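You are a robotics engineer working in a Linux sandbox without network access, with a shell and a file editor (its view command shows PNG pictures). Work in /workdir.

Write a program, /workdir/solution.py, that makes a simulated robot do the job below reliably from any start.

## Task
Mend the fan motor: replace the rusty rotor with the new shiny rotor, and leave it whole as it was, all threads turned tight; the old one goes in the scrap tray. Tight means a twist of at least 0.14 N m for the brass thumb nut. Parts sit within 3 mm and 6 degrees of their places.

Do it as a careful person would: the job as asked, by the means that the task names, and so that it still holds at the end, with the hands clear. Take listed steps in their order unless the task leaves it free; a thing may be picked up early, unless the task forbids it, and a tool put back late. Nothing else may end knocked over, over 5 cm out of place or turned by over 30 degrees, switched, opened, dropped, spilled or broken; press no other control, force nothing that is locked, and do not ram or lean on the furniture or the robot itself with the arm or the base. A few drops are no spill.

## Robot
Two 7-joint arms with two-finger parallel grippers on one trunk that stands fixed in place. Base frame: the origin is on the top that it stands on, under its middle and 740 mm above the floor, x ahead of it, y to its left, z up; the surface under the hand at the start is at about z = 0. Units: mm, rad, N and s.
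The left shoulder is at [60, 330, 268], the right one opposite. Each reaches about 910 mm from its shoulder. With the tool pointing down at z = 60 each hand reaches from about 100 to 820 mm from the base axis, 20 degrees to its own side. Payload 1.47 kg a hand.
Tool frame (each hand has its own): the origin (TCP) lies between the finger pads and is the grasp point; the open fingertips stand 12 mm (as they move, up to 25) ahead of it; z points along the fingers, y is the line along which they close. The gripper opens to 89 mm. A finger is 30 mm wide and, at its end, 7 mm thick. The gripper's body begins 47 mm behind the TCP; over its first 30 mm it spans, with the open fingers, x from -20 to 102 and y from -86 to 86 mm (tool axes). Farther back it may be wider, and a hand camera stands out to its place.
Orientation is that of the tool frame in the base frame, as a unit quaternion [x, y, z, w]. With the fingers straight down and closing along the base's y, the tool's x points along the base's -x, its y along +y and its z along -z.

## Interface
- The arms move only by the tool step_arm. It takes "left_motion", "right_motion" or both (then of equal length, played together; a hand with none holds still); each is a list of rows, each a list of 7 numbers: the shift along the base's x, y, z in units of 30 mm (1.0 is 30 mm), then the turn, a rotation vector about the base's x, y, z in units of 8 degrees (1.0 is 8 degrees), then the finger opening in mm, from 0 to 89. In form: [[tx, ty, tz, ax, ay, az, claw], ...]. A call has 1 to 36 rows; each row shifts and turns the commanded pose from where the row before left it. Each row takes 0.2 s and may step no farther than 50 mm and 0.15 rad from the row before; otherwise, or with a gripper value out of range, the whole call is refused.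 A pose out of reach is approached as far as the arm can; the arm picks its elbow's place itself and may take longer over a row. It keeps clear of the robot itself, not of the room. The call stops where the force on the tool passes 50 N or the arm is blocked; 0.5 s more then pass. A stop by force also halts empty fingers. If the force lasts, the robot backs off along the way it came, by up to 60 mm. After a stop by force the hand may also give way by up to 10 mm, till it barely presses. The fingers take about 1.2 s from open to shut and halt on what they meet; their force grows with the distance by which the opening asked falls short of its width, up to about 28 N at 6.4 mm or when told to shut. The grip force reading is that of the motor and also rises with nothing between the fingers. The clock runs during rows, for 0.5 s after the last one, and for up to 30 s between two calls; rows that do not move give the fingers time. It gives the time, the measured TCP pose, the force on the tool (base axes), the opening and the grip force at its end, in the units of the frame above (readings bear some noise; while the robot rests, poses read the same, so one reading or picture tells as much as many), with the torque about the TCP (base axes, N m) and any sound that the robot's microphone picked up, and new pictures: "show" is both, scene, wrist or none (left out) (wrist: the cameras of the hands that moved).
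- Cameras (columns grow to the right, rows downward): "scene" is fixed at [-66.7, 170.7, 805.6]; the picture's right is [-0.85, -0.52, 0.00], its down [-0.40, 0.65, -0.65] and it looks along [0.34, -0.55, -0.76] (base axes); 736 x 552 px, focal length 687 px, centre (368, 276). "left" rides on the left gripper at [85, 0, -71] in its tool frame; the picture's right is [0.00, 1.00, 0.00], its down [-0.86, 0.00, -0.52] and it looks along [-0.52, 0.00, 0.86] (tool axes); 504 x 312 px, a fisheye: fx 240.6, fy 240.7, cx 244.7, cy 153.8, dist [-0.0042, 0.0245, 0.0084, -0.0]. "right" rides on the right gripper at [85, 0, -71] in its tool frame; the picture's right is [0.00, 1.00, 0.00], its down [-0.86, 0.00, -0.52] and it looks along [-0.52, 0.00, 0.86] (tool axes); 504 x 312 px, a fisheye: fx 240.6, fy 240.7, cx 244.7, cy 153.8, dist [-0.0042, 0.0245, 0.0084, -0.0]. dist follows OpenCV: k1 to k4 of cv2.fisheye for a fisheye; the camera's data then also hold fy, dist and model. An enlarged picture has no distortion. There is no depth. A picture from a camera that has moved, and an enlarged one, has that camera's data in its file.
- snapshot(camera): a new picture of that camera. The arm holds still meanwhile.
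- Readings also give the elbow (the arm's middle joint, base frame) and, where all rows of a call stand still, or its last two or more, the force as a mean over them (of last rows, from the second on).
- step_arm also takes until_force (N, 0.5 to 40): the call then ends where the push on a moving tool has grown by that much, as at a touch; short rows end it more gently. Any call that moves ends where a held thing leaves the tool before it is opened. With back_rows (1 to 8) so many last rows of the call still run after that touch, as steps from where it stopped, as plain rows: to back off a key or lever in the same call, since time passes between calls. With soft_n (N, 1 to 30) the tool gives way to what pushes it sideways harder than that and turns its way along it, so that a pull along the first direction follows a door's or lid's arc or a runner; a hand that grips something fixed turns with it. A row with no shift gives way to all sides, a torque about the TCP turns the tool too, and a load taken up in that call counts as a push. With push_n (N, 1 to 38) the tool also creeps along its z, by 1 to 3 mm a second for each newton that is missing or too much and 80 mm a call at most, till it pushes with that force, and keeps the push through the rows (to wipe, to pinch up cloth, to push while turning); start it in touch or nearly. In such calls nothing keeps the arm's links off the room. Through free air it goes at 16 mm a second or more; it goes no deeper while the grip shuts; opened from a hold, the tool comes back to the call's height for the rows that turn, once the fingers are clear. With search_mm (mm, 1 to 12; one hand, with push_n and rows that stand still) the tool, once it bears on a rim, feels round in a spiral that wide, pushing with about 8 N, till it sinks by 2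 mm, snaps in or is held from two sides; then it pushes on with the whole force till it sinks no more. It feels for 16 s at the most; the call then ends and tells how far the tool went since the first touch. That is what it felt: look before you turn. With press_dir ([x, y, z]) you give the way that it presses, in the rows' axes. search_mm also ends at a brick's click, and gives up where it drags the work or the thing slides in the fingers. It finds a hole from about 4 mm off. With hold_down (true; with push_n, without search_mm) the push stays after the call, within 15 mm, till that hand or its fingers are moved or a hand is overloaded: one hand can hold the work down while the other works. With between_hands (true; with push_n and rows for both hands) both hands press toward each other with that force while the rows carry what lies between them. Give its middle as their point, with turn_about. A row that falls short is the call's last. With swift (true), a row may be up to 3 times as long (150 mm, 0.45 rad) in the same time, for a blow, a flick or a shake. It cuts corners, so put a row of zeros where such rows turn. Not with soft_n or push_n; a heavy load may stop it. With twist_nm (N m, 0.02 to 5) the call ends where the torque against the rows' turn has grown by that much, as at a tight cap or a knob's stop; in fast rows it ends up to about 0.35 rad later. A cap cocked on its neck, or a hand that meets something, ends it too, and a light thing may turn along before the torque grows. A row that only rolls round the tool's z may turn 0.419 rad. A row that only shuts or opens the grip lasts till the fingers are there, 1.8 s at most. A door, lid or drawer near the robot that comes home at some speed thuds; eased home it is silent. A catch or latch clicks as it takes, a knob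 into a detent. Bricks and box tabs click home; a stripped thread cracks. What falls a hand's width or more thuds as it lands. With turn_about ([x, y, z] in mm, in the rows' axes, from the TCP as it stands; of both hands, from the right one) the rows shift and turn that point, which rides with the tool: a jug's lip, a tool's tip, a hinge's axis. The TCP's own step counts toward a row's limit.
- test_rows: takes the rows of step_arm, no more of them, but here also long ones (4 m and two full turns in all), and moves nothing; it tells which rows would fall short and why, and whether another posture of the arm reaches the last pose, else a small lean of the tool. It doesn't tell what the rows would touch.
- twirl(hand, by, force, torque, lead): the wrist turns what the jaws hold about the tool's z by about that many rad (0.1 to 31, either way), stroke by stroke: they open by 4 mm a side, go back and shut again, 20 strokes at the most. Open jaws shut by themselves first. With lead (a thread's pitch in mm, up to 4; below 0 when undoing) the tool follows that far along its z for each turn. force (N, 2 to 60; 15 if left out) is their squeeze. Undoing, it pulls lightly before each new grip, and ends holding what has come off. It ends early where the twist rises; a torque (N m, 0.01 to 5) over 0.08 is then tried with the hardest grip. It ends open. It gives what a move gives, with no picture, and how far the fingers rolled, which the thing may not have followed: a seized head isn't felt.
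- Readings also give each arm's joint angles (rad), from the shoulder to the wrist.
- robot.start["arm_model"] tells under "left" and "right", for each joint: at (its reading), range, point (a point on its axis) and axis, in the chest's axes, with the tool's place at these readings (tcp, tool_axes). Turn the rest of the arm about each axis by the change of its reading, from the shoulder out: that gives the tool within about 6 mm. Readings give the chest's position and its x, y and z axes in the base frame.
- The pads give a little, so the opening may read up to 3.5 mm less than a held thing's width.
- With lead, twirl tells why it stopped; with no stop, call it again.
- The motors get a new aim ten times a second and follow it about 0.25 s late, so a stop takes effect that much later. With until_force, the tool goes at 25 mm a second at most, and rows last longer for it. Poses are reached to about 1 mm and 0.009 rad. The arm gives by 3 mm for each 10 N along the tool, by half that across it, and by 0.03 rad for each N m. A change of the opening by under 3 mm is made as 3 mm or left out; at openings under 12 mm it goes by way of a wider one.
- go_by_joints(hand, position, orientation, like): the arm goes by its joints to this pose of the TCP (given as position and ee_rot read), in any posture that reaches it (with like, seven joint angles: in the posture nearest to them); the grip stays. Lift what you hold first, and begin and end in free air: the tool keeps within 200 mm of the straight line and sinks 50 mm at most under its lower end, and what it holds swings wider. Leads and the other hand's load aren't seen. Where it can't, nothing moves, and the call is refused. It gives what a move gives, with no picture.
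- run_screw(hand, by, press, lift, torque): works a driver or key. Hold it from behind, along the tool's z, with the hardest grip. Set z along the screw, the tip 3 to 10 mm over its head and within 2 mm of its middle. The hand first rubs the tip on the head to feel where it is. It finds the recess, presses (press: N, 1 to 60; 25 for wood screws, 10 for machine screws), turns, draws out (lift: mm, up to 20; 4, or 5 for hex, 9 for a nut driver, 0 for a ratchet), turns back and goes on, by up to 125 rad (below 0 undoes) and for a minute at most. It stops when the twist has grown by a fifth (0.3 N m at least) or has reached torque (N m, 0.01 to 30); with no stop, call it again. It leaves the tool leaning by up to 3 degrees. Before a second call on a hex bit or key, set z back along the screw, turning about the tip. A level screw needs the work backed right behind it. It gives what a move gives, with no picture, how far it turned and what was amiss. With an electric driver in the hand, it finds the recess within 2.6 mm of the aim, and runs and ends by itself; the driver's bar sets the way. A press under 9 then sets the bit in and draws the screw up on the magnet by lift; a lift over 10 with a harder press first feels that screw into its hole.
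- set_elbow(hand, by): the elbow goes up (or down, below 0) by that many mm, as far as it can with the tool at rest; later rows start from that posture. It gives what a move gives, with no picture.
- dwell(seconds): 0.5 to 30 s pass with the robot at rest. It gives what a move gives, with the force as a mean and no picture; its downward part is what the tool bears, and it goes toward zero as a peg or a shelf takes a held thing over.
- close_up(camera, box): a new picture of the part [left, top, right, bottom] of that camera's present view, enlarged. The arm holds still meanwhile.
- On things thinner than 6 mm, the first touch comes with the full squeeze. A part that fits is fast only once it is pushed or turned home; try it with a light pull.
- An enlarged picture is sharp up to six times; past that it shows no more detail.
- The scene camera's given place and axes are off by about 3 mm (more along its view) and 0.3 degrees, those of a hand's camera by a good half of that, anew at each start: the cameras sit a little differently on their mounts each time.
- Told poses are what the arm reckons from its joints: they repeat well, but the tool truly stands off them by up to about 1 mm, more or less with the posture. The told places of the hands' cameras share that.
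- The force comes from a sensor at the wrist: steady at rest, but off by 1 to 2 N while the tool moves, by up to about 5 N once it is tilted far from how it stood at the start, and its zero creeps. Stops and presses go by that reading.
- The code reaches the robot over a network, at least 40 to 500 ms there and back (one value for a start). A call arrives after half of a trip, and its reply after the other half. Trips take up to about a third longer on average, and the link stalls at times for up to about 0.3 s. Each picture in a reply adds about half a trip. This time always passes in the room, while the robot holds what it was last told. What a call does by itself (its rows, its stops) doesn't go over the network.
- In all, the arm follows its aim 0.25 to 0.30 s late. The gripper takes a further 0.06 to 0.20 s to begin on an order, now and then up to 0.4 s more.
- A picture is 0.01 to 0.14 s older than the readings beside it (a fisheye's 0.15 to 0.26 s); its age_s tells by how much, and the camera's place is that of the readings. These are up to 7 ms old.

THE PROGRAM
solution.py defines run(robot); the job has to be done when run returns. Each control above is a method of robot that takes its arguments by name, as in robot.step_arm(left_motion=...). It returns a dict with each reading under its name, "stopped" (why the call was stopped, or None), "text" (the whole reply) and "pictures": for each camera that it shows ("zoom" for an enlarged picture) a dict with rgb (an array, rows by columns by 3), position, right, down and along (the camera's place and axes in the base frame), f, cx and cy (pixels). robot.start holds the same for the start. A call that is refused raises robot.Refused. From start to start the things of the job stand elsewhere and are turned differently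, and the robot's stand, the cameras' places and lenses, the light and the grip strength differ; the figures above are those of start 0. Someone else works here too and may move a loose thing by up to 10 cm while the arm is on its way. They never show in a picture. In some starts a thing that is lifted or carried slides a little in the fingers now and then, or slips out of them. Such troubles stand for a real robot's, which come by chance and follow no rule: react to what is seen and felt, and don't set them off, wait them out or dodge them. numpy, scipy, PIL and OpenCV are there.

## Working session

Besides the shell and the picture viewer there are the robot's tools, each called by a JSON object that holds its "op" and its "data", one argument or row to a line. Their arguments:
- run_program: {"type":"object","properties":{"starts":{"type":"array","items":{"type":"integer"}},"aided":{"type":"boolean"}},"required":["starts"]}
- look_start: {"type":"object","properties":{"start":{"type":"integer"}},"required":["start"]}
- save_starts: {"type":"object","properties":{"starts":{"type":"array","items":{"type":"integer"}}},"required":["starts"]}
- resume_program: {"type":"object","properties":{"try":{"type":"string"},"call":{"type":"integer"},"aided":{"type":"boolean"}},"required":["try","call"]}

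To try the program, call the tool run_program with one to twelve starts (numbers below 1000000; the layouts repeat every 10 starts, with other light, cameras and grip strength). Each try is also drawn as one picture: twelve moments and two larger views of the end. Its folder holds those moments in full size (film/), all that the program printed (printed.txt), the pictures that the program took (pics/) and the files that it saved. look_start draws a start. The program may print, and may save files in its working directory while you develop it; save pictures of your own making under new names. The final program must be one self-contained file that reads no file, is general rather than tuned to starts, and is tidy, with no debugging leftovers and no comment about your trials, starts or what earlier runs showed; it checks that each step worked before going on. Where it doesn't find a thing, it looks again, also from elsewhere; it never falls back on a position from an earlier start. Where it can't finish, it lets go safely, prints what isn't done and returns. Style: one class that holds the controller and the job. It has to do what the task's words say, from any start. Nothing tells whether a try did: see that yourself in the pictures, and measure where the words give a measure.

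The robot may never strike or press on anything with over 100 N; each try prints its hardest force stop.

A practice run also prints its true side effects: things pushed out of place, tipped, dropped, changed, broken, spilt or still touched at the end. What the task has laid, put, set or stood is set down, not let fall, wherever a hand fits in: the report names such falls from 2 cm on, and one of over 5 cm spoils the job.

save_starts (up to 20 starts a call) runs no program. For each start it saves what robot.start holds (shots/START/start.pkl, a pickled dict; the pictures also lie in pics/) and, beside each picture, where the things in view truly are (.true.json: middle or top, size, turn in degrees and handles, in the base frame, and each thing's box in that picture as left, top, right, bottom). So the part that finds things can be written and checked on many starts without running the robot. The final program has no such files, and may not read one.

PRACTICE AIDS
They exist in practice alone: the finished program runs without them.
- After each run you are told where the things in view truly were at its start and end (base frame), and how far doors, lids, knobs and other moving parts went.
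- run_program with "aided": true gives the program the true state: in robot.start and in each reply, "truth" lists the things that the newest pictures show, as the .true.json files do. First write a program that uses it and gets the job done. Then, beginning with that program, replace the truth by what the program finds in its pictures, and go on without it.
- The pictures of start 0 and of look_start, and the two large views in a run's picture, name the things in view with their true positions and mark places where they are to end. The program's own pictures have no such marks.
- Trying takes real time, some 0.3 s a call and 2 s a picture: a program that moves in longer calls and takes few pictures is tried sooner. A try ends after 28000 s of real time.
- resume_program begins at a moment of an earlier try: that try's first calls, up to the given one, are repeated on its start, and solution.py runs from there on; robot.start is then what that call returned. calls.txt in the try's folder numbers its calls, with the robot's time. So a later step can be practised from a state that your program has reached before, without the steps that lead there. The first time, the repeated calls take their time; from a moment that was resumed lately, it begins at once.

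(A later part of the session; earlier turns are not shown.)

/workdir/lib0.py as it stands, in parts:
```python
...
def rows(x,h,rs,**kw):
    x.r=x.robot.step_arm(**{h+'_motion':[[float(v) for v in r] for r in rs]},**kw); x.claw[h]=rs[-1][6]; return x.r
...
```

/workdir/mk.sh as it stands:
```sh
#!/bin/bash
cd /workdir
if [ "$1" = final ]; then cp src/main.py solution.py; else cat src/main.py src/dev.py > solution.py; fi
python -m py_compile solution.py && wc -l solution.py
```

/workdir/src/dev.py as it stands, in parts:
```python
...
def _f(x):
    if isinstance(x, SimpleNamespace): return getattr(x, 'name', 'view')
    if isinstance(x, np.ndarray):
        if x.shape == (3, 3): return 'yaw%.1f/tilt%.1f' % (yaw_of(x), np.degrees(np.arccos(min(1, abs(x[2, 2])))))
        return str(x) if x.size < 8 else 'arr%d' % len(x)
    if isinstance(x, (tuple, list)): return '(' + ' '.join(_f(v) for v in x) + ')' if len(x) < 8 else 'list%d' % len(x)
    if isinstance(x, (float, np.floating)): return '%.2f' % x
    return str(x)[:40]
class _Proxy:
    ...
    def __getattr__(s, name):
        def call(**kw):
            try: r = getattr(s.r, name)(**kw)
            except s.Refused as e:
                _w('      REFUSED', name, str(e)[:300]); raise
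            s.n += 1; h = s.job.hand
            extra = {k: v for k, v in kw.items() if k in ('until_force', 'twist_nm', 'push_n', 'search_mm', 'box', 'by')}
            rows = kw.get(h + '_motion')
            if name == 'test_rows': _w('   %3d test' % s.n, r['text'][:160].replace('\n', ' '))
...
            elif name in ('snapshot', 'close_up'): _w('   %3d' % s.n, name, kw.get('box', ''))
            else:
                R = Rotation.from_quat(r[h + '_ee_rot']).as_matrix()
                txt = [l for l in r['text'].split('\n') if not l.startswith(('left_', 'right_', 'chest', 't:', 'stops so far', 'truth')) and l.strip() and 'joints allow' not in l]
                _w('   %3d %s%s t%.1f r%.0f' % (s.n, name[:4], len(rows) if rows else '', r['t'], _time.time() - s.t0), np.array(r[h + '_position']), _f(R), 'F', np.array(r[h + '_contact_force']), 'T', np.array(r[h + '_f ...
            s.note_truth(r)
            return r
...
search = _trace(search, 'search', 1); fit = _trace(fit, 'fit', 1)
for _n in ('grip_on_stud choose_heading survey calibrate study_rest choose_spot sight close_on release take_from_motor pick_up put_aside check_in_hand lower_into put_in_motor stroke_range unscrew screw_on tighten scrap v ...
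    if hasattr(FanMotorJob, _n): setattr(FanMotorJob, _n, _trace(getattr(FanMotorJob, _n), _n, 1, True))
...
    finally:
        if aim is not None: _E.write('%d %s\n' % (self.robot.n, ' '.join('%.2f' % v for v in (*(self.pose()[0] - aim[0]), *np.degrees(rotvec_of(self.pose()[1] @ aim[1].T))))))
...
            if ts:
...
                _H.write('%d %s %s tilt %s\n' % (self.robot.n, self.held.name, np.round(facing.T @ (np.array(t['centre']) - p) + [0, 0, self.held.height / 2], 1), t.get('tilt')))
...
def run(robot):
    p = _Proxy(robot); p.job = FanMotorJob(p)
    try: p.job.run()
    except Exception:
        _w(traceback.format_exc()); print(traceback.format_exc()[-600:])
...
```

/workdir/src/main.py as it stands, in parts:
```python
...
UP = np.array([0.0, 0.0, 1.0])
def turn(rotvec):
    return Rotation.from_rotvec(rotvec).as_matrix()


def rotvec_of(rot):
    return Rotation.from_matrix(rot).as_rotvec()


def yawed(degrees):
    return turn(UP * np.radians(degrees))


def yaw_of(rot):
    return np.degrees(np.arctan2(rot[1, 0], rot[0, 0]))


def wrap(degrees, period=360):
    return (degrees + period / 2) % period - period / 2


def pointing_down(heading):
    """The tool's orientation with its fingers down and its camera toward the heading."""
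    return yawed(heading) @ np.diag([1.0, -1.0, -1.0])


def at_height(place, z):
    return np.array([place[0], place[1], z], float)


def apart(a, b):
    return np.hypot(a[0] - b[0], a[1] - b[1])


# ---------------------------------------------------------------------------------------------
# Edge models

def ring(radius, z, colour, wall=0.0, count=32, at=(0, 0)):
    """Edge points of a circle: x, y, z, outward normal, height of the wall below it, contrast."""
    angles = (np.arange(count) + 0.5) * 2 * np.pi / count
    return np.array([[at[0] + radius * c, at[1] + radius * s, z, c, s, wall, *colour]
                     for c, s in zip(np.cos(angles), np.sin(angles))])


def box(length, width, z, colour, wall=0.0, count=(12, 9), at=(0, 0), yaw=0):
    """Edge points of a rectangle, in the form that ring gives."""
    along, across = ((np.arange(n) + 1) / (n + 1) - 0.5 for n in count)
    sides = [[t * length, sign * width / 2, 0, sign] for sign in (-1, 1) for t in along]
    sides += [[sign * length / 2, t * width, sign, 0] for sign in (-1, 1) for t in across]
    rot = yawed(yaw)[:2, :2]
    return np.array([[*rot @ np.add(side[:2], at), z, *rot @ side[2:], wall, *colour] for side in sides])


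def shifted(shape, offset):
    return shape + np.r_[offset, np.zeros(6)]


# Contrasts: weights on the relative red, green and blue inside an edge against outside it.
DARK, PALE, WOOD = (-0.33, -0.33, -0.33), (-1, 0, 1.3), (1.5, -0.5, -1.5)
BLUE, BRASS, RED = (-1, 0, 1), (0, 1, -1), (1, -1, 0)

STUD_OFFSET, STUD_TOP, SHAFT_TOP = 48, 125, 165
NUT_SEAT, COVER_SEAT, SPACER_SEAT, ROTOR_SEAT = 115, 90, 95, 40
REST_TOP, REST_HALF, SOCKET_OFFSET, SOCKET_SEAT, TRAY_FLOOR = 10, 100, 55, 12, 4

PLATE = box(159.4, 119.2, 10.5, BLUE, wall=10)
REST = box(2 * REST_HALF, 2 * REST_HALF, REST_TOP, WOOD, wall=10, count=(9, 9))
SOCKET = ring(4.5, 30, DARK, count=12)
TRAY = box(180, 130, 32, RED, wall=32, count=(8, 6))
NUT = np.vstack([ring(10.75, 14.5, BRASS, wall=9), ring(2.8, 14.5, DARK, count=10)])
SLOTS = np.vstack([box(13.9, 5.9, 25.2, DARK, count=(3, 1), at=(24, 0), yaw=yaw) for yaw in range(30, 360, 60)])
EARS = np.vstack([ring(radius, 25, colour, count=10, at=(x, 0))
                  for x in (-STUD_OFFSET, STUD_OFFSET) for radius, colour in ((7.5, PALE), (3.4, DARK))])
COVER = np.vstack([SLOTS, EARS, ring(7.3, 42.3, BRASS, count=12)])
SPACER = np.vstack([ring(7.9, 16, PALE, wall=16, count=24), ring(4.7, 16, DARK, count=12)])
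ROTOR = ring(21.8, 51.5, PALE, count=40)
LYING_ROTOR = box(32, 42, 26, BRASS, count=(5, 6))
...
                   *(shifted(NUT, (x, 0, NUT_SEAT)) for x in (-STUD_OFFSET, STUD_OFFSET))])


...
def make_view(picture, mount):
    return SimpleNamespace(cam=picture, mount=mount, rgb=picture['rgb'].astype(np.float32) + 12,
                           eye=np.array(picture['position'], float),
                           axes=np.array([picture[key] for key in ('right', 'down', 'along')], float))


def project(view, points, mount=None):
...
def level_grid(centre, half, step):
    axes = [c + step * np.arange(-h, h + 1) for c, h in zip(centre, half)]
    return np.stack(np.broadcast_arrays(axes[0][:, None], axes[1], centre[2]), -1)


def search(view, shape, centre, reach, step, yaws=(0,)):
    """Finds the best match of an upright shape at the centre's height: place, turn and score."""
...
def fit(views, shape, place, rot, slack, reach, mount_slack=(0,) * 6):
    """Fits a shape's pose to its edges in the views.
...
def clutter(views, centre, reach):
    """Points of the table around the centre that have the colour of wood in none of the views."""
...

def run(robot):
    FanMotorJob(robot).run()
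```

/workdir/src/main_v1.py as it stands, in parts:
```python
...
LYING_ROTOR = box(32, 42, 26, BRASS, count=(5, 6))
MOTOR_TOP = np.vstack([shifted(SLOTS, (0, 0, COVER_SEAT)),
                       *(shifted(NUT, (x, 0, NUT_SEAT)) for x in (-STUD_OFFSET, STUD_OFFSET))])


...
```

View /workdir/tmp/m.png

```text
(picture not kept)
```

```bash
cd /workdir && cp src/main.py src/main_v1.py && python - <<'EOF'
s=open('src/main.py').read()
head=s[:s.index("# ---------------------------------------------------------------------------------------------\n# The job")]
head=head.replace('''MOTOR_TOP = np.vstack([shifted(SLOTS, (0, 0, COVER_SEAT)),
                       *(shifted(NUT, (x, 0, NUT_SEAT)) for x in (-STUD_OFFSET, STUD_OFFSET))])
''','''MOTOR = np.vstack([PLATE, shifted(SLOTS, (0, 0, COVER_SEAT)),
                   *(shifted(NUT, (x, 0, NUT_SEAT)) for x in (-STUD_OFFSET, STUD_OFFSET))])
''')
body='''# ---------------------------------------------------------------------------------------------
# The job

def make_part(name, shape, grip, width, opening, height, entry, discs):
    """A part's measures and state.

    grip is the TCP's height over its foot, entry the height over its seat at which it is clear of
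    the motor; discs (x, radius) cover its footprint. spot is where it waits: place, turn, heading.
    """
    return SimpleNamespace(name=name, shape=shape, grip=grip, width=width, opening=opening, height=height,
                           entry=entry, discs=discs, radius=max(abs(x) + radius for x, radius in discs),
                           place=None, rot=np.eye(3), seat=None, spot=None, in_motor=True)


class FanMotorJob:
    TRAVEL_HEIGHT = 280
    LOOK_HEIGHT = SHAFT_TOP + 32    # the fingertips just clear the shaft
    NEAREST, FARTHEST = 220, 680    # reach from the shoulder at table height
    ROLL_ROW = 23.5                 # degrees in a row that only rolls
    PITCH = 1.0                     # of the studs' thread
    PRELOAD = 1.0                   # mm by which the hand leads a nut that it turns
    TIGHT = 0.14                    # N m

    def __init__(self, robot):
        self.robot, self.reply = robot, robot.start
        self.hand = self.aim = self.held = self.hold = None
        self.claw, self.steady, self.mount = 89, True, np.zeros(6)
        self.motor = self.rest = self.tray = self.socket = self.clutter = None
        self.nuts = [make_part(f'{which} nut', NUT, 28, 21.6, 32, 15, 10, [(0, 11)]) for which in ('first', 'second')]
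        self.cover = make_part('cover', COVER, 55, 23.5, 40, 42, 56, [(0, 38), (-STUD_OFFSET, 8), (STUD_OFFSET, 8)])
        self.spacer = make_part('spacer', SPACER, 31.4, 15.4, 28, 16, 70, [(0, 8)])
        self.old_rotor = make_part('rusty rotor', None, 115, 7.8, 26, 125, 56, [(0, 22)])
        self.new_rotor = make_part('shiny rotor', ROTOR, 115, 7.8, 26, 125, 56, [(0, 22)])

    # ---- readings

    def use(self, hand):
        self.hand = hand
        self.aim = self.pose()

    def reading(self, name):
        return np.array(self.reply[f'{self.hand}_{name}'], float)

    def pose(self):
        return self.reading('position'), Rotation.from_quat(self.reading('ee_rot')).as_matrix()

    def shoulder(self, hand=None):
        return at_height(self.robot.start['arm_model'][hand or self.hand]['point'][0], 0)

    def outward(self, place):
        """The heading from the shoulder to the place: with it the wrist is in the middle of its range."""
        way = place - self.shoulder()
        return np.degrees(np.arctan2(way[1], way[0]))

    def gripping(self, part):
        return abs(self.reading('opening') - part.width) < 2.5

    def note(self, reply, aim=None):
        """Takes in the reply to a move; aim is the commanded pose, where it is not the measured one."""
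        self.reply, self.steady = reply, False
        self.aim = aim or self.pose()
        if self.held and not self.gripping(self.held):
            raise LookupError(f'the {self.held.name} slipped out of the fingers')

    # ---- motion

    def row(self, shift=(0, 0, 0), rotvec=(0, 0, 0)):
        return [*map(float, np.divide(shift, 30)), *map(float, np.degrees(rotvec) / 8), self.claw]

    def claw_row(self, opening):
        self.claw = opening
        return self.row()

    def roll_rows(self, degrees):
        count = int(abs(degrees) / self.ROLL_ROW) + 1
        return [self.row(rotvec=UP * np.radians(degrees) / count)] * count

    def play(self, rows, **guards):
        """Runs rows on the working hand; tells whether they were stopped."""
        for first in range(0, len(rows), 36):
            batch, (place, rot) = rows[first:first + 36], self.aim
            for row in np.array(batch):
                place, rot = place + 30 * row[:3], turn(np.radians(8 * row[3:6])) @ rot
            reply = self.robot.step_arm(**{f'{self.hand}_motion': batch}, **guards)
            diverted = reply['stopped'] or 'out of reach' in reply['text'] or 'push_n' in guards
            self.note(reply, None if diverted else (place, rot))
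            if reply['stopped']:
                return True
        return False

    def move(self, place, rot=None, pace=45, **guards):
        """Goes straight to a pose; tells whether it was stopped."""
        shift, rotvec = place - self.aim[0], np.zeros(3) if rot is None else rotvec_of(rot @ self.aim[1].T)
        count = int(max(np.linalg.norm(shift) / pace, np.linalg.norm(rotvec) / 0.14)) + 1
        return self.play([self.row(shift / count, rotvec / count)] * count, **guards)

    def reach(self, place, rot=None, pace=45):
        """Goes to a pose through free air, and makes sure that it is there."""
        if self.move(place, rot, pace) or np.linalg.norm(self.pose()[0] - place) > 4:
            raise RuntimeError('the hand cannot get to a place')

    def feel_down(self, height, force):
        """Goes down to this height at most; tells whether it touched something."""
        return self.move(at_height(self.aim[0], height), pace=4, until_force=force)

    def rise(self, height):
        if self.aim[0][2] < height - 2:
            self.move(at_height(self.aim[0], height), pace=35)

    def roll_to(self, heading):
        middle = self.outward(self.aim[0])
        degrees = wrap(heading - middle) - wrap(yaw_of(self.aim[1]) - middle)
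        if abs(degrees) > 8:
            self.play(self.roll_rows(degrees))

    def in_reach(self, poses):
        """Tells whether the arm can go through these poses from where it is."""
        rows, (here, facing) = [], self.aim
        for place, rot in poses:
            rows.append(self.row(place - here, rotvec_of(rot @ facing.T)))
            here, facing = place, rot
        return 'every row is in reach' in self.robot.test_rows(**{f'{self.hand}_motion': rows})['text']

    def posture(self, place, rot):
        """Joint angles for a pose, with the elbow in the upright plane through shoulder and tool."""
        model, chest = self.robot.start['arm_model'][self.hand], self.robot.start['chest position']

        def miss(angles):
            spin, shift = np.eye(3), np.array(chest, float)
            for axis, point, told, angle in zip(model['axis'], model['point'], model['at'], angles):
                joint = turn(np.multiply(axis, angle - told))
                spin, shift = spin @ joint, shift + spin @ (point - joint @ point)
            return np.r_[(spin @ model['tcp'] + shift - place) / 100,
                         rotvec_of(spin @ np.transpose(model['tool_axes']) @ rot.T), 0.01 * angles[2]]

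        low, high = np.transpose(model['range'])
        outward = self.outward(place)
        guess = [np.radians(outward), -0.3, 0, 2.2, 0, 1.3, np.radians(wrap(outward - yaw_of(rot)))]
        return least_squares(miss, np.clip(guess, low + 0.03, high - 0.03), bounds=(low + 0.02, high - 0.02)).x

    def travel(self, place, height=TRAVEL_HEIGHT):
        """Goes over a place, high above the things and with the camera outward."""
        self.rise(min(height, self.TRAVEL_HEIGHT))
        place, rot = at_height(place, height), pointing_down(self.outward(place))
        try:
            self.note(self.robot.go_by_joints(
                hand=self.hand, position=place.tolist(), orientation=Rotation.from_matrix(rot).as_quat().tolist(),
                like=self.posture(place, rot).tolist()))
        except self.robot.Refused:
            self.roll_to(self.outward(self.aim[0]))
            self.move(place, rot, pace=30)
        if np.linalg.norm(self.pose()[0] - place) > 10:
            raise RuntimeError('the arm cannot get to a place')

    def park(self, hand, aside=0):
        """Puts a hand high up before its shoulder; an elbow that stands far out is drawn in first."""
        self.use(hand)
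        if abs(self.reading('elbow')[1]) > abs(self.shoulder()[1]) + 70:
            self.note(self.robot.set_elbow(hand=hand, by=120))
        self.travel(self.shoulder() + [300, aside, 0], 420)

    # ---- looking

    def come_to_rest(self):
        """Pictures are older than the readings, so they are true only once the arm has stood a while."""
        if not self.steady:
            self.note(self.robot.dwell(seconds=0.5), self.aim)
            self.steady = True

    def snapshot(self):
        self.come_to_rest()
        return make_view(self.robot.snapshot(camera=self.hand)['pictures'][self.hand], self.mount)

    def look(self, point, size):
        """An enlarged picture of a region of this size about the point."""
        self.come_to_rest()
        start, (here, facing) = self.robot.start, self.pose()
        start_rot = Rotation.from_quat(start[f'{self.hand}_ee_rot']).as_matrix()
        point = start[f'{self.hand}_position'] + start_rot @ facing.T @ (point - here)
        view = make_view(start['pictures'][self.hand], self.mount)
        limit = np.array(view.rgb.shape[1::-1])
        half = np.clip(size / 2 * view.cam['f'] / np.linalg.norm(point - view.eye), 42, limit[1] / 2)
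        middle = np.clip(project(view, point), half, limit - half)
        corners = [int(round(c)) for c in (*(middle - half), *(middle + half))]
        return make_view(self.robot.close_up(camera=self.hand, box=corners)['pictures']['zoom'], self.mount)

    def find_flat(self, view, shape, centre, reach, period, least):
        """The pose of a large thing on the table, or None."""
        place, rot, score = search(view, shape, at_height(centre, 0), reach, 4, np.arange(0, period, 4))
        return fit([view], shape, place, rot, (8, 8, 0, 0, 0, 0.1), 8)[:2] if score > least else None

    def follow(self, name, shape, pose, size, period, least):
        """Goes over a large thing and measures its pose anew, wherever nearby it has got to."""
        place, rot = pose
        for aside in ((0, 0, 0), (0, 0, 0), (40, 60, 0), (0, 0, 0), (40, -60, 0), (0, 0, 0)):
            self.travel(place + aside)
            if not any(aside):
                found = fit([self.look(place, size)], shape, place, rot, (4, 4, 0, 0, 0, 0.05), 6)
                if found[3] > least and apart(found[0], place) < 8:
                    return found[:2]
            found = self.find_flat(self.snapshot(), shape, place, 150, period, 0.55)
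            if found:
                place, rot = found[0], yawed(yaw_of(rot) + wrap(yaw_of(found[1]) - yaw_of(rot), period))
        raise RuntimeError(f'the {name} is not to be seen')

    def visit_motor(self):
        self.motor = self.follow('motor', PLATE, self.motor, 210, 180, 0.55)

    def visit_rest(self):
        self.rest = self.follow('parts rest', REST, self.rest, 300, 90, 0.55)

    def seat_of(self, part):
        """Where the part belongs in the motor as it now stands."""
        return self.motor[0] + self.motor[1] @ part.seat[0], self.motor[1] @ part.seat[1]

    def remember_seat(self, part):
        part.seat = self.motor[1].T @ (part.place - self.motor[0]), self.motor[1].T @ part.rot

    def survey(self):
        """Finds motor, rest and tray from both hands, and gives the job to the hand nearer the motor."""
        views = {}
        for hand in ('left', 'right'):
            self.park(hand)
        for hand in ('left', 'right'):
            self.use(hand)
            views[hand] = self.snapshot()
        seen = [search(view, PLATE, np.array([240.0, 0, 0]), (160, 600), 4, np.arange(0, 180, 4))
                for view in views.values()]
        place = max(seen, key=lambda found: found[2])[0]
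        working, idle = sorted(views, key=lambda hand: apart(self.shoulder(hand), place))
        self.use(working)
        view = views[working]
        for aside in (0, 100, 200, None):
            middle = at_height((240, place[1]), 0)
            self.motor = self.motor or self.find_flat(view, PLATE, middle, (160, 450), 180, 0.55)
            self.rest = self.rest or self.find_flat(view, REST, middle, (160, 450), 90, 0.7)
            self.tray = self.tray or self.find_flat(view, TRAY, middle, (160, 450), 180, 0.7)
            if self.motor and self.rest and self.tray:
                break
            if aside is None:
                raise RuntimeError('motor, parts rest and tray are not all to be seen')
            self.travel(self.shoulder() * [1, 1 - aside / 330, 0] + [260, 0, 0], 450)
            view = self.snapshot()
        self.clutter = clutter(views.values(), self.rest[0], (340, 560))
        side = np.sign(self.shoulder(idle)[1])
        if side * self.rest[0][1] > 40:
            self.park(idle, self.rest[0][1])
        self.use(working)

    def calibrate(self):
        """Measures the camera's mount and the motor together, from three headings."""
        for _ in range(3):
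            place, rot = self.motor
            self.travel(place, 230)
            views = []
            for twist in (0, -75, 75):
                self.roll_to(self.outward(place) + twist)
                views.append(self.look(at_height(place, 70), 210))
            near = yaw_of(rot) + np.arange(-12, 13, 2)
            guesses = [search(view, MOTOR, place, 25, 1.5, near) for view in views]
            place, rot = np.mean([guess[0] for guess in guesses], 0), guesses[0][1]
            place, rot, mount, share = fit(views, MOTOR, place, rot, (3, 3, 0, 0, 0, 0.05), 4,
                                           (2, 2, 2.5, 0.005, 0.005, 0.005))
            if share > 0.6:
                break
            self.visit_motor()
        else:
            raise RuntimeError('the motor is not recognised')
        self.motor, self.mount = (place, rot), mount
        for nut, x in zip(self.nuts, (STUD_OFFSET, -STUD_OFFSET)):
            nut.seat = np.array([x, 0, NUT_SEAT]), np.eye(3)
        for part, z in ((self.cover, COVER_SEAT), (self.spacer, SPACER_SEAT)):
            part.seat = z * UP, np.eye(3)

    def study_rest(self):
        """Finds the shiny rotor and the empty socket, and chooses a spot for each part that comes off."""
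        self.visit_rest()
        view, (place, rot) = self.look(at_height(self.rest[0], 40), 260), self.rest
        corners = [place + rot @ [x, y, 0] for x in (-SOCKET_OFFSET, SOCKET_OFFSET)
                   for y in (-SOCKET_OFFSET, SOCKET_OFFSET)]
        rotors = [search(view, ROTOR, corner + SOCKET_SEAT * UP, 8, 1.5) for corner in corners]
        best = int(np.argmax([found[2] for found in rotors]))
        if rotors[best][2] < 0.4:
            raise RuntimeError('the shiny rotor is not to be seen')
        self.new_rotor.place, self.new_rotor.in_motor = rotors[best][0], False
        del corners[best]
        self.socket = max((search(view, SOCKET, corner, 6, 1) for corner in corners), key=lambda found: found[2])[0]
        for part in (self.spacer, self.cover, *self.nuts):
            part.spot = self.choose_spot(part)

    # ---- room for the parts and the hand

    def floor_at(self, place):
        local = (place - self.rest[0]) @ self.rest[1]
        return REST_TOP * (np.abs(local[..., :2]).max(-1) < REST_HALF)

    def obstacles(self, part):
        """What stands around, other than the part, as upright cylinders: x, y, radius, top."""
        things = [(self.motor[0], 58, SHAFT_TOP), (self.motor[0], 95, 12), (self.tray[0], 110, 32),
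                  (self.socket, 14, 30), (self.shoulder('left'), 70, 400), (self.shoulder('right'), 70, 400),
                  (np.array([25, 0]), 55, 400)]
        if part is not self.new_rotor and not self.new_rotor.in_motor:
            things += [(self.new_rotor.place, 22, SOCKET_SEAT + 55), (self.new_rotor.place, 5, SOCKET_SEAT + 125)]
        for other in (self.cover, self.spacer, *self.nuts):
            if other is not part and other.spot:
                place, rot = other.spot[:2]
                things += [(place + x * rot[:, 0], radius + 8, place[2] + other.height) for x, radius in other.discs]
        known = np.array([[place[0], place[1], radius, top] for place, radius, top in things])
        unknown = self.clutter[self.floor_at(self.clutter) == 0, :2]
        unknown = unknown[(np.linalg.norm(unknown[:, None] - known[:, :2], axis=2) > known[:, 2] + 25).all(1)]
        return np.vstack([known, np.c_[unknown, np.tile([0, 400], (len(unknown), 1))]])

    @staticmethod
    def hand_room(tcp, heading, opening, obstacles):
        """The least sideways gap between the hand at this pose and the obstacles that reach up to it."""
        x, y = ((obstacles[:, :2] - tcp[:2]) @ yawed(heading)[:2, :2]).T
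        blocks = ((-15, 15, opening / 2 + 12, -26), (-20, 20, opening / 2 + 45, 18), (0, 102, 35, 47),
                  (-65, 65, 70, 77))
        gaps = [np.where(obstacles[:, 3] > tcp[2] + behind - 4,
                         np.hypot(x - np.clip(x, back, front), y - np.clip(y, -side, side)) - obstacles[:, 2], np.inf)
                for back, front, side, behind in blocks]
        return np.min(gaps)

    def choose_spot(self, part):
        """A free place, on the rest if possible, with the part's turn there and the hand's heading."""
        obstacles = self.obstacles(part)
        grid = level_grid(self.rest[0], (28, 56), 8).reshape(-1, 3)
        edge = np.abs((grid - self.rest[0]) @ self.rest[1])[:, :2].max(1) - REST_HALF
        arm = grid - self.shoulder()
        reach = np.linalg.norm(arm, axis=1)
        past_trunk = self.shoulder() + arm * np.clip(-arm @ self.shoulder() / reach ** 2, 0, 1)[:, None]
        on_rest = edge < -part.discs[0][1] - 8
        usable = (on_rest | (edge > part.radius + 22)) & (reach > self.NEAREST) & (reach < self.FARTHEST)
        usable &= (np.linalg.norm(past_trunk, axis=1) > 125) & (grid[:, 0] > 100)
        usable &= KDTree(obstacles[:, :2]).query(grid[:, :2])[0] > part.radius + 25
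        grid[:, 2] = on_rest * REST_TOP
        cost = np.where(on_rest, -edge, 200 + edge) + 0.2 * reach
        in_hand = yaw_of(self.motor[1]) - self.outward(self.motor[0])
        for place in grid[usable][np.argsort(cost[usable])]:
            for twist in (0, 30, -30, 60, -60, 90, -90, 120, -120):
                heading = self.outward(place) + twist
                rot, tcp = yawed(heading + in_hand), place + part.grip * UP
                room = min(np.min(np.linalg.norm(obstacles[:, :2] - (place + x * rot[:, 0])[:2], axis=1)
                                  - obstacles[:, 2]) - radius for x, radius in part.discs)
                if room > 10 and self.hand_room(tcp, heading, part.opening, obstacles) > 10:
                    tool = pointing_down(heading)
                    if self.in_reach([(at_height(place, self.TRAVEL_HEIGHT), tool), (tcp, tool)]):
                        return place, rot, heading
        raise RuntimeError(f'there is no room to put the {part.name} down')

    def choose_heading(self, part):
        """A heading at which the hand can get down to the part, if possible the one that it was left with."""
        obstacles, tcp, middle = self.obstacles(part), part.place + part.grip * UP, self.outward(part.place)
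        liked = part.spot[2] if part.spot else middle
        headings = sorted(liked + np.arange(-180, 180, 15), key=lambda heading: abs(heading - liked))
        rooms = {heading: min(self.hand_room(tcp, heading, part.opening, obstacles), 6)
                 for heading in headings if abs(wrap(heading - middle)) < 140}
        for heading in sorted(rooms, key=rooms.get, reverse=True):
            tool = pointing_down(heading)
            if self.in_reach([(at_height(tcp, self.TRAVEL_HEIGHT), tool), (tcp, tool)]):
                return heading
        raise RuntimeError(f'the {part.name} is out of reach')

    # ---- handling

    def sight(self, part, reach):
        """Measures the part's pose from near by; tells whether it is there."""
        size = 2 * part.radius + 2 * reach + 20
        view = self.look(part.place + part.shape[:, 2].mean() * UP, size)
        is_cover = part is self.cover
        yaws = yaw_of(part.rot) + (np.arange(-90, 90, 4) if is_cover and reach > 20 else np.zeros(1))
        place, rot, score = search(view, part.shape, part.place, reach, 1.5 if reach > 20 else 0.8, yaws)
        place, rot, _, share = fit([view], part.shape, place, rot, (2, 2, 0, 0, 0, 0.05 * is_cover), 2)
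        if score < 0.45 or share < 0.45:
            return False
        part.place, part.rot = place, rot
        return True

    def close_on(self, part):
        """Lowers the open fingers round the part and shuts them; tells whether they hold it."""
        tcp = part.place + part.grip * UP
        self.reach(at_height(tcp, self.aim[0][2]), pointing_down(yaw_of(self.aim[1])))
        if self.move(tcp, until_force=4):
            return False
        self.play([self.claw_row(0), self.row()])
        if not self.gripping(part):
            self.play([self.claw_row(part.opening)])
            return False
        here, facing = self.pose()
        self.held, self.hold = part, (facing.T @ (part.place - here) * [1, 0, 1], facing.T @ part.rot)
        return True

    def release(self):
        part, self.held = self.held, None
        here, facing = self.pose()
        part.place, part.rot = here + facing @ self.hold[0], yawed(yaw_of(facing @ self.hold[1]))
        self.play([self.claw_row(part.opening), self.row()])

    def lift(self, distance):
        """Draws the held part straight up, and fails if it sticks."""
        height = self.aim[0][2] + distance
        for _ in range(3):
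            if not self.move(at_height(self.aim[0], height), until_force=9):
                return
        raise RuntimeError(f'the {self.held.name} sticks')

    def take_from_motor(self, part):
        for _ in range(3):
            self.visit_motor()
            part.place, part.rot = self.seat_of(part)
            self.claw = part.opening
            self.reach(at_height(part.place, self.LOOK_HEIGHT))
            if part.shape is not None:
                if not self.sight(part, 4):
                    continue
                self.remember_seat(part)
            if self.close_on(part):
                part.in_motor = False
                return self.lift(part.entry + 5)
        raise RuntimeError(f'the {part.name} cannot be gripped')

    def pick_up(self, part):
        """Takes a part from the rest or the table, wherever nearby it now stands."""
        for _ in range(5):
            self.travel(part.place)
            if not self.sight(part, 12):
                if self.sight(part, 115) and part is not self.new_rotor:
                    self.visit_rest()
                    part.place[2] = self.floor_at(part.place)
                continue
            heading, self.claw = self.choose_heading(part), part.opening
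            self.roll_to(heading)
            self.reach(at_height(part.place, self.LOOK_HEIGHT), pointing_down(heading))
            self.reach(part.place + (part.height + 40) * UP)
            if self.sight(part, 5) and self.close_on(part):
                part.spot = None
                return self.lift(25)
        raise RuntimeError(f'the {part.name} cannot be picked up')

    def put_aside(self):
        part = self.held
        self.visit_rest()
        place, _, heading = part.spot
        tcp = place + part.grip * UP
        self.travel(place)
        self.roll_to(heading)
        self.reach(tcp + 45 * UP, pointing_down(heading), pace=35)
        self.feel_down(tcp[2] - 6, 2.5)
        self.release()
        part.place[2] = place[2]
        part.spot = part.place, part.rot, heading
        self.rise(self.TRAVEL_HEIGHT)

    def check_in_hand(self):
        """Measures how the held part sits between the fingers."""
        part, (here, facing) = self.held, self.pose()
        place, rot = here + facing @ self.hold[0], facing @ self.hold[1]
        view = self.look(place + part.shape[:, 2].mean() * UP, 2 * part.radius + 25)
        place, rot, _, share = fit([view], part.shape, place, rot, (1, 1, 0, 0, 0, 0.03 * (part is self.cover)), 2)
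        return facing.T @ (place - here) - self.hold[0], share

    def lower_into(self, part, depths):
        """Lowers the held part toward its seat till it bears at a height within depths over it."""
        for _ in range(4):
            self.visit_motor()
            self.check_in_hand()
            place, rot = self.seat_of(part)
            heading = yaw_of(rot @ self.hold[1].T) if part is self.cover else self.outward(place)
            facing = pointing_down(heading)
            tcp = place - facing @ self.hold[0]
            self.roll_to(heading)
            self.reach(at_height(tcp, self.TRAVEL_HEIGHT - 5), facing)
            self.reach(tcp + (part.entry + 12) * UP)
            for attempt in range(3):
                touched = self.feel_down(tcp[2] + depths[0] - 2, 4)
                short = self.pose()[0][2] - tcp[2]
                if touched and depths[0] < short < depths[1] and apart(self.pose()[0], tcp) < 4.5:
                    return short
                if short < depths[1] or attempt == 2 or apart(self.pose()[0], tcp) > 3:
                    break
                self.play([self.row()] * 2, push_n=4, search_mm=3)
                self.move(self.aim[0] + 0.5 * UP)
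            self.lift(part.entry + 12 - short)
        raise RuntimeError(f'the {part.name} does not go on')

    def put_in_motor(self, part):
        self.lower_into(part, (-2, 2))
        self.release()
        self.move(at_height(self.aim[0], self.LOOK_HEIGHT), pace=20)
        part.in_motor, (part.place, part.rot) = True, self.seat_of(part)
        if not self.sight(part, 4):
            print(f'the {part.name} is not seen in its seat')

    # ---- the nuts

    def stroke_range(self, nut):
        """How far the hand can roll to either side at the nut."""
        tcp, middle = nut.place + nut.grip * UP, self.outward(nut.place)
        for half in (140, 120, 100, 80, 60):
            if self.in_reach([(tcp, pointing_down(middle + twist)) for twist in (0, -half, 0, half)]):
                return half
        raise RuntimeError(f'the hand cannot turn at the {nut.name}')

    def grip_on_stud(self, nut, height, way):
        """Grips a nut that sits this high over its seat, ready to turn it that way; gives the stroke."""
        for attempt in range(3):
            if attempt:
                self.visit_motor()
            nut.place, self.claw = self.seat_of(nut)[0] + height * UP, nut.opening
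            self.reach(at_height(nut.place, self.LOOK_HEIGHT), pointing_down(self.outward(nut.place)), pace=25)
            half = self.stroke_range(nut)
            if self.sight(nut, 4):
                self.roll_to(self.outward(nut.place) - way * half)
                zero = self.reading('contact_force')[2]
                if self.close_on(nut):
                    return 2 * way * half, zero
        raise RuntimeError(f'the {nut.name} cannot be gripped on its stud')

    def stroke(self, nut, degrees, **guards):
        """Turns the nut, leading it along its thread; tells whether the turn was stopped."""
        lead = self.PITCH * degrees / 360 + np.sign(degrees) * self.PRELOAD
        self.held = nut
        return self.play([self.claw_row(0), self.row(lead * UP), *self.roll_rows(degrees), self.row()], **guards)

    def regrip(self, nut, degrees):
        """Lets go of the nut and rolls back around it; gives the force and torque of the empty hand."""
        self.held, shift = None, nut.place + nut.grip * UP - self.aim[0]
        self.play([self.claw_row(nut.opening - 2), self.row(shift), *self.roll_rows(degrees)])
        return self.reading('contact_force')[2], self.reading('ft_torque')[2]

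    def unscrew(self, nut):
        self.visit_motor()
        degrees, zero = self.grip_on_stud(nut, 0, 1)
        self.remember_seat(nut)
        for _ in range(int(11 * 360 / degrees)):
            self.stroke(nut, degrees)
            nut.place = nut.place + self.PITCH * degrees / 360 * UP
            if self.reading('contact_force')[2] - zero > -1.6:
                if not self.move(self.aim[0] + 14 * UP, pace=3, until_force=5):
                    nut.in_motor = False
                    return
            zero = self.regrip(nut, -degrees)[0]
        raise RuntimeError(f'the {nut.name} does not come off')

    def screw_on(self, nut):
        height = self.lower_into(nut, (2.5, 7))
        self.release()
        self.move(at_height(self.aim[0], self.LOOK_HEIGHT), pace=20)
        nut.in_motor = True
        degrees = self.grip_on_stud(nut, height, -1)[0]
        for _ in range(int(13 * 360 / -degrees)):
            if self.stroke(nut, degrees, twist_nm=0.12):
                break
            nut.place[2] = max(nut.place[2] + self.PITCH * degrees / 360, NUT_SEAT + 1)
            self.regrip(nut, -degrees)
        else:
            raise RuntimeError(f'the {nut.name} does not run down its stud')
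        nut.place[2] = NUT_SEAT
        self.tighten(nut)

    def tighten(self, nut):
        middle = self.outward(nut.place)
        zero = self.regrip(nut, 45 - wrap(yaw_of(self.aim[1]) - middle))[1]
        self.play([self.claw_row(0), self.row()])
        twists = [0]
        for _ in range(14):
            self.play(self.roll_rows(-4), twist_nm=0.35)
            twists.append(self.reading('ft_torque')[2] - zero)
            if sorted(twists)[-2] > 1.6 * self.TIGHT:
                break
        self.play([self.claw_row(nut.opening), self.row()])
        self.move(at_height(self.aim[0], self.LOOK_HEIGHT), pace=20)
        self.sight(nut, 4)
        if sorted(twists)[-2] < 1.2 * self.TIGHT:
            print(f'the {nut.name} is not tight')

    # ---- the rusty rotor

    def scrap(self):
        """Stands the rotor's foot in the tray and leans it over, pivoting in the pads, till it lies."""
        self.tray = self.follow('scrap tray', TRAY, self.tray, 260, 180, 0.45)
        place, rot = self.tray
        length, lean = 107, np.radians(20)
        plans = []
        for way in (rot[:, 0], -rot[:, 0]):
            for flip in (0, 180):
                heading = np.degrees(np.arctan2(way[1], way[0])) + flip
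                facing = turn(np.cross(UP, way) * lean) @ pointing_down(heading)
                foot = place - 60 * way + TRAY_FLOOR * UP - 8 * facing[:, 2]
                path = [foot + (length * np.sin(a) + 6 * min((a - lean) / 0.2, 1)) * way
                        + max(length * np.cos(a) + 4 * np.sin(a), (length - 21) * np.cos(a) + 22 * np.sin(a)) * UP
                        for a in np.radians(np.arange(20, 81, 4))]
                plans.append((abs(wrap(heading - self.outward(place))), heading, facing, path))
        for _, heading, facing, path in sorted(plans, key=lambda plan: plan[0]):
            above = at_height(path[0], 200)
            if self.in_reach([(self.aim[0], pointing_down(heading)), (above, facing), (path[0], facing),
                              (path[-1], facing), (at_height(path[-1], 200), facing)]):
                break
        else:
            raise RuntimeError('the tray is out of reach')
        self.roll_to(heading)
        self.reach(above, facing, pace=20)
        self.reach(path[0] + 45 * UP, pace=25)
        self.feel_down(path[0][2] - 10, 1.5)
        self.play([self.row(b - a) for a, b in zip([self.aim[0], *path[1:]], path[1:])], until_force=12)
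        self.release()
        self.move(at_height(self.aim[0], 200), pace=25)
        self.move(at_height(place, self.TRAVEL_HEIGHT), pointing_down(heading))
        self.roll_to(self.outward(place))
        search(self.look(place, 220), LYING_ROTOR, place, 80, 2, np.arange(0, 180, 10))

    # ---- the whole job

    def run(self):
        self.survey()
        self.calibrate()
        self.study_rest()
        for nut in self.nuts:
            self.unscrew(nut)
            self.put_aside()
        for part in (self.cover, self.spacer):
            self.take_from_motor(part)
            self.put_aside()
        self.old_rotor.seat = self.new_rotor.seat = at_height(self.cover.seat[0], ROTOR_SEAT), np.eye(3)
        self.take_from_motor(self.old_rotor)
        self.scrap()
        for part in (self.new_rotor, self.spacer, self.cover):
            self.pick_up(part)
            self.put_in_motor(part)
        for nut in reversed(self.nuts):
            self.pick_up(nut)
            self.screw_on(nut)
        self.visit_motor()


def run(robot):
    FanMotorJob(robot).run()
'''
open('src/main.py','w').write(head+body)
d=open('src/dev.py').read()
d=d.replace("""np.array(r[h + '_position']), _f(R), 'F',""","""np.array(r[h + '_position']), _f(R), 'F',""")
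d=d.replace("'survey calibrate study_rest choose_spot","'grip_on_stud choose_heading survey calibrate study_rest choose_spot")
d=d.replace("def run(robot):\n    p = _Proxy","""_note = FanMotorJob.note
def _note2(self, reply, aim=None):
    try: _note(self, reply, aim)
    finally:
        if aim is not None: _E.write('%d %s\\n' % (self.robot.n, ' '.join('%.2f' % v for v in (*(self.pose()[0] - aim[0]), *np.degrees(rotvec_of(self.pose()[1] @ aim[1].T))))))
        if self.held is not None and self.hold is not None:
            here, facing = self.pose(); p = here + facing @ self.hold[0]
            key = {'nut': 'brass thumb nut', 'cover': 'motor end cover', 'spacer': 'nylon spacer'}.get(self.held.name.split()[-1], self.held.name)
            ts = [t for t in reply.get('truth') or [] if t['name'] == key and 'centre' in t]
            if ts:
                t = min(ts, key=lambda t: np.linalg.norm(np.array(t['centre']) - p))
                _H.write('%d %s %s tilt %s\\n' % (self.robot.n, self.held.name, np.round(facing.T @ (np.array(t['centre']) - p) + [0, 0, self.held.height / 2], 1), t.get('tilt')))
FanMotorJob.note = _note2
_E = open('err.txt', 'w', buffering=1); _H = open('hold.txt', 'w', buffering=1)
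def run(robot):
    p = _Proxy""")
d=d.replace("elif name in ('snapshot', 'close_up'):","elif name == 'dwell': pass\n            elif name in ('snapshot', 'close_up'):")
open('src/dev.py','w').write(d)
EOF
./mk.sh dev; python -m pyflakes src/main.py 2>/dev/null
```

```text
952 solution.py
```

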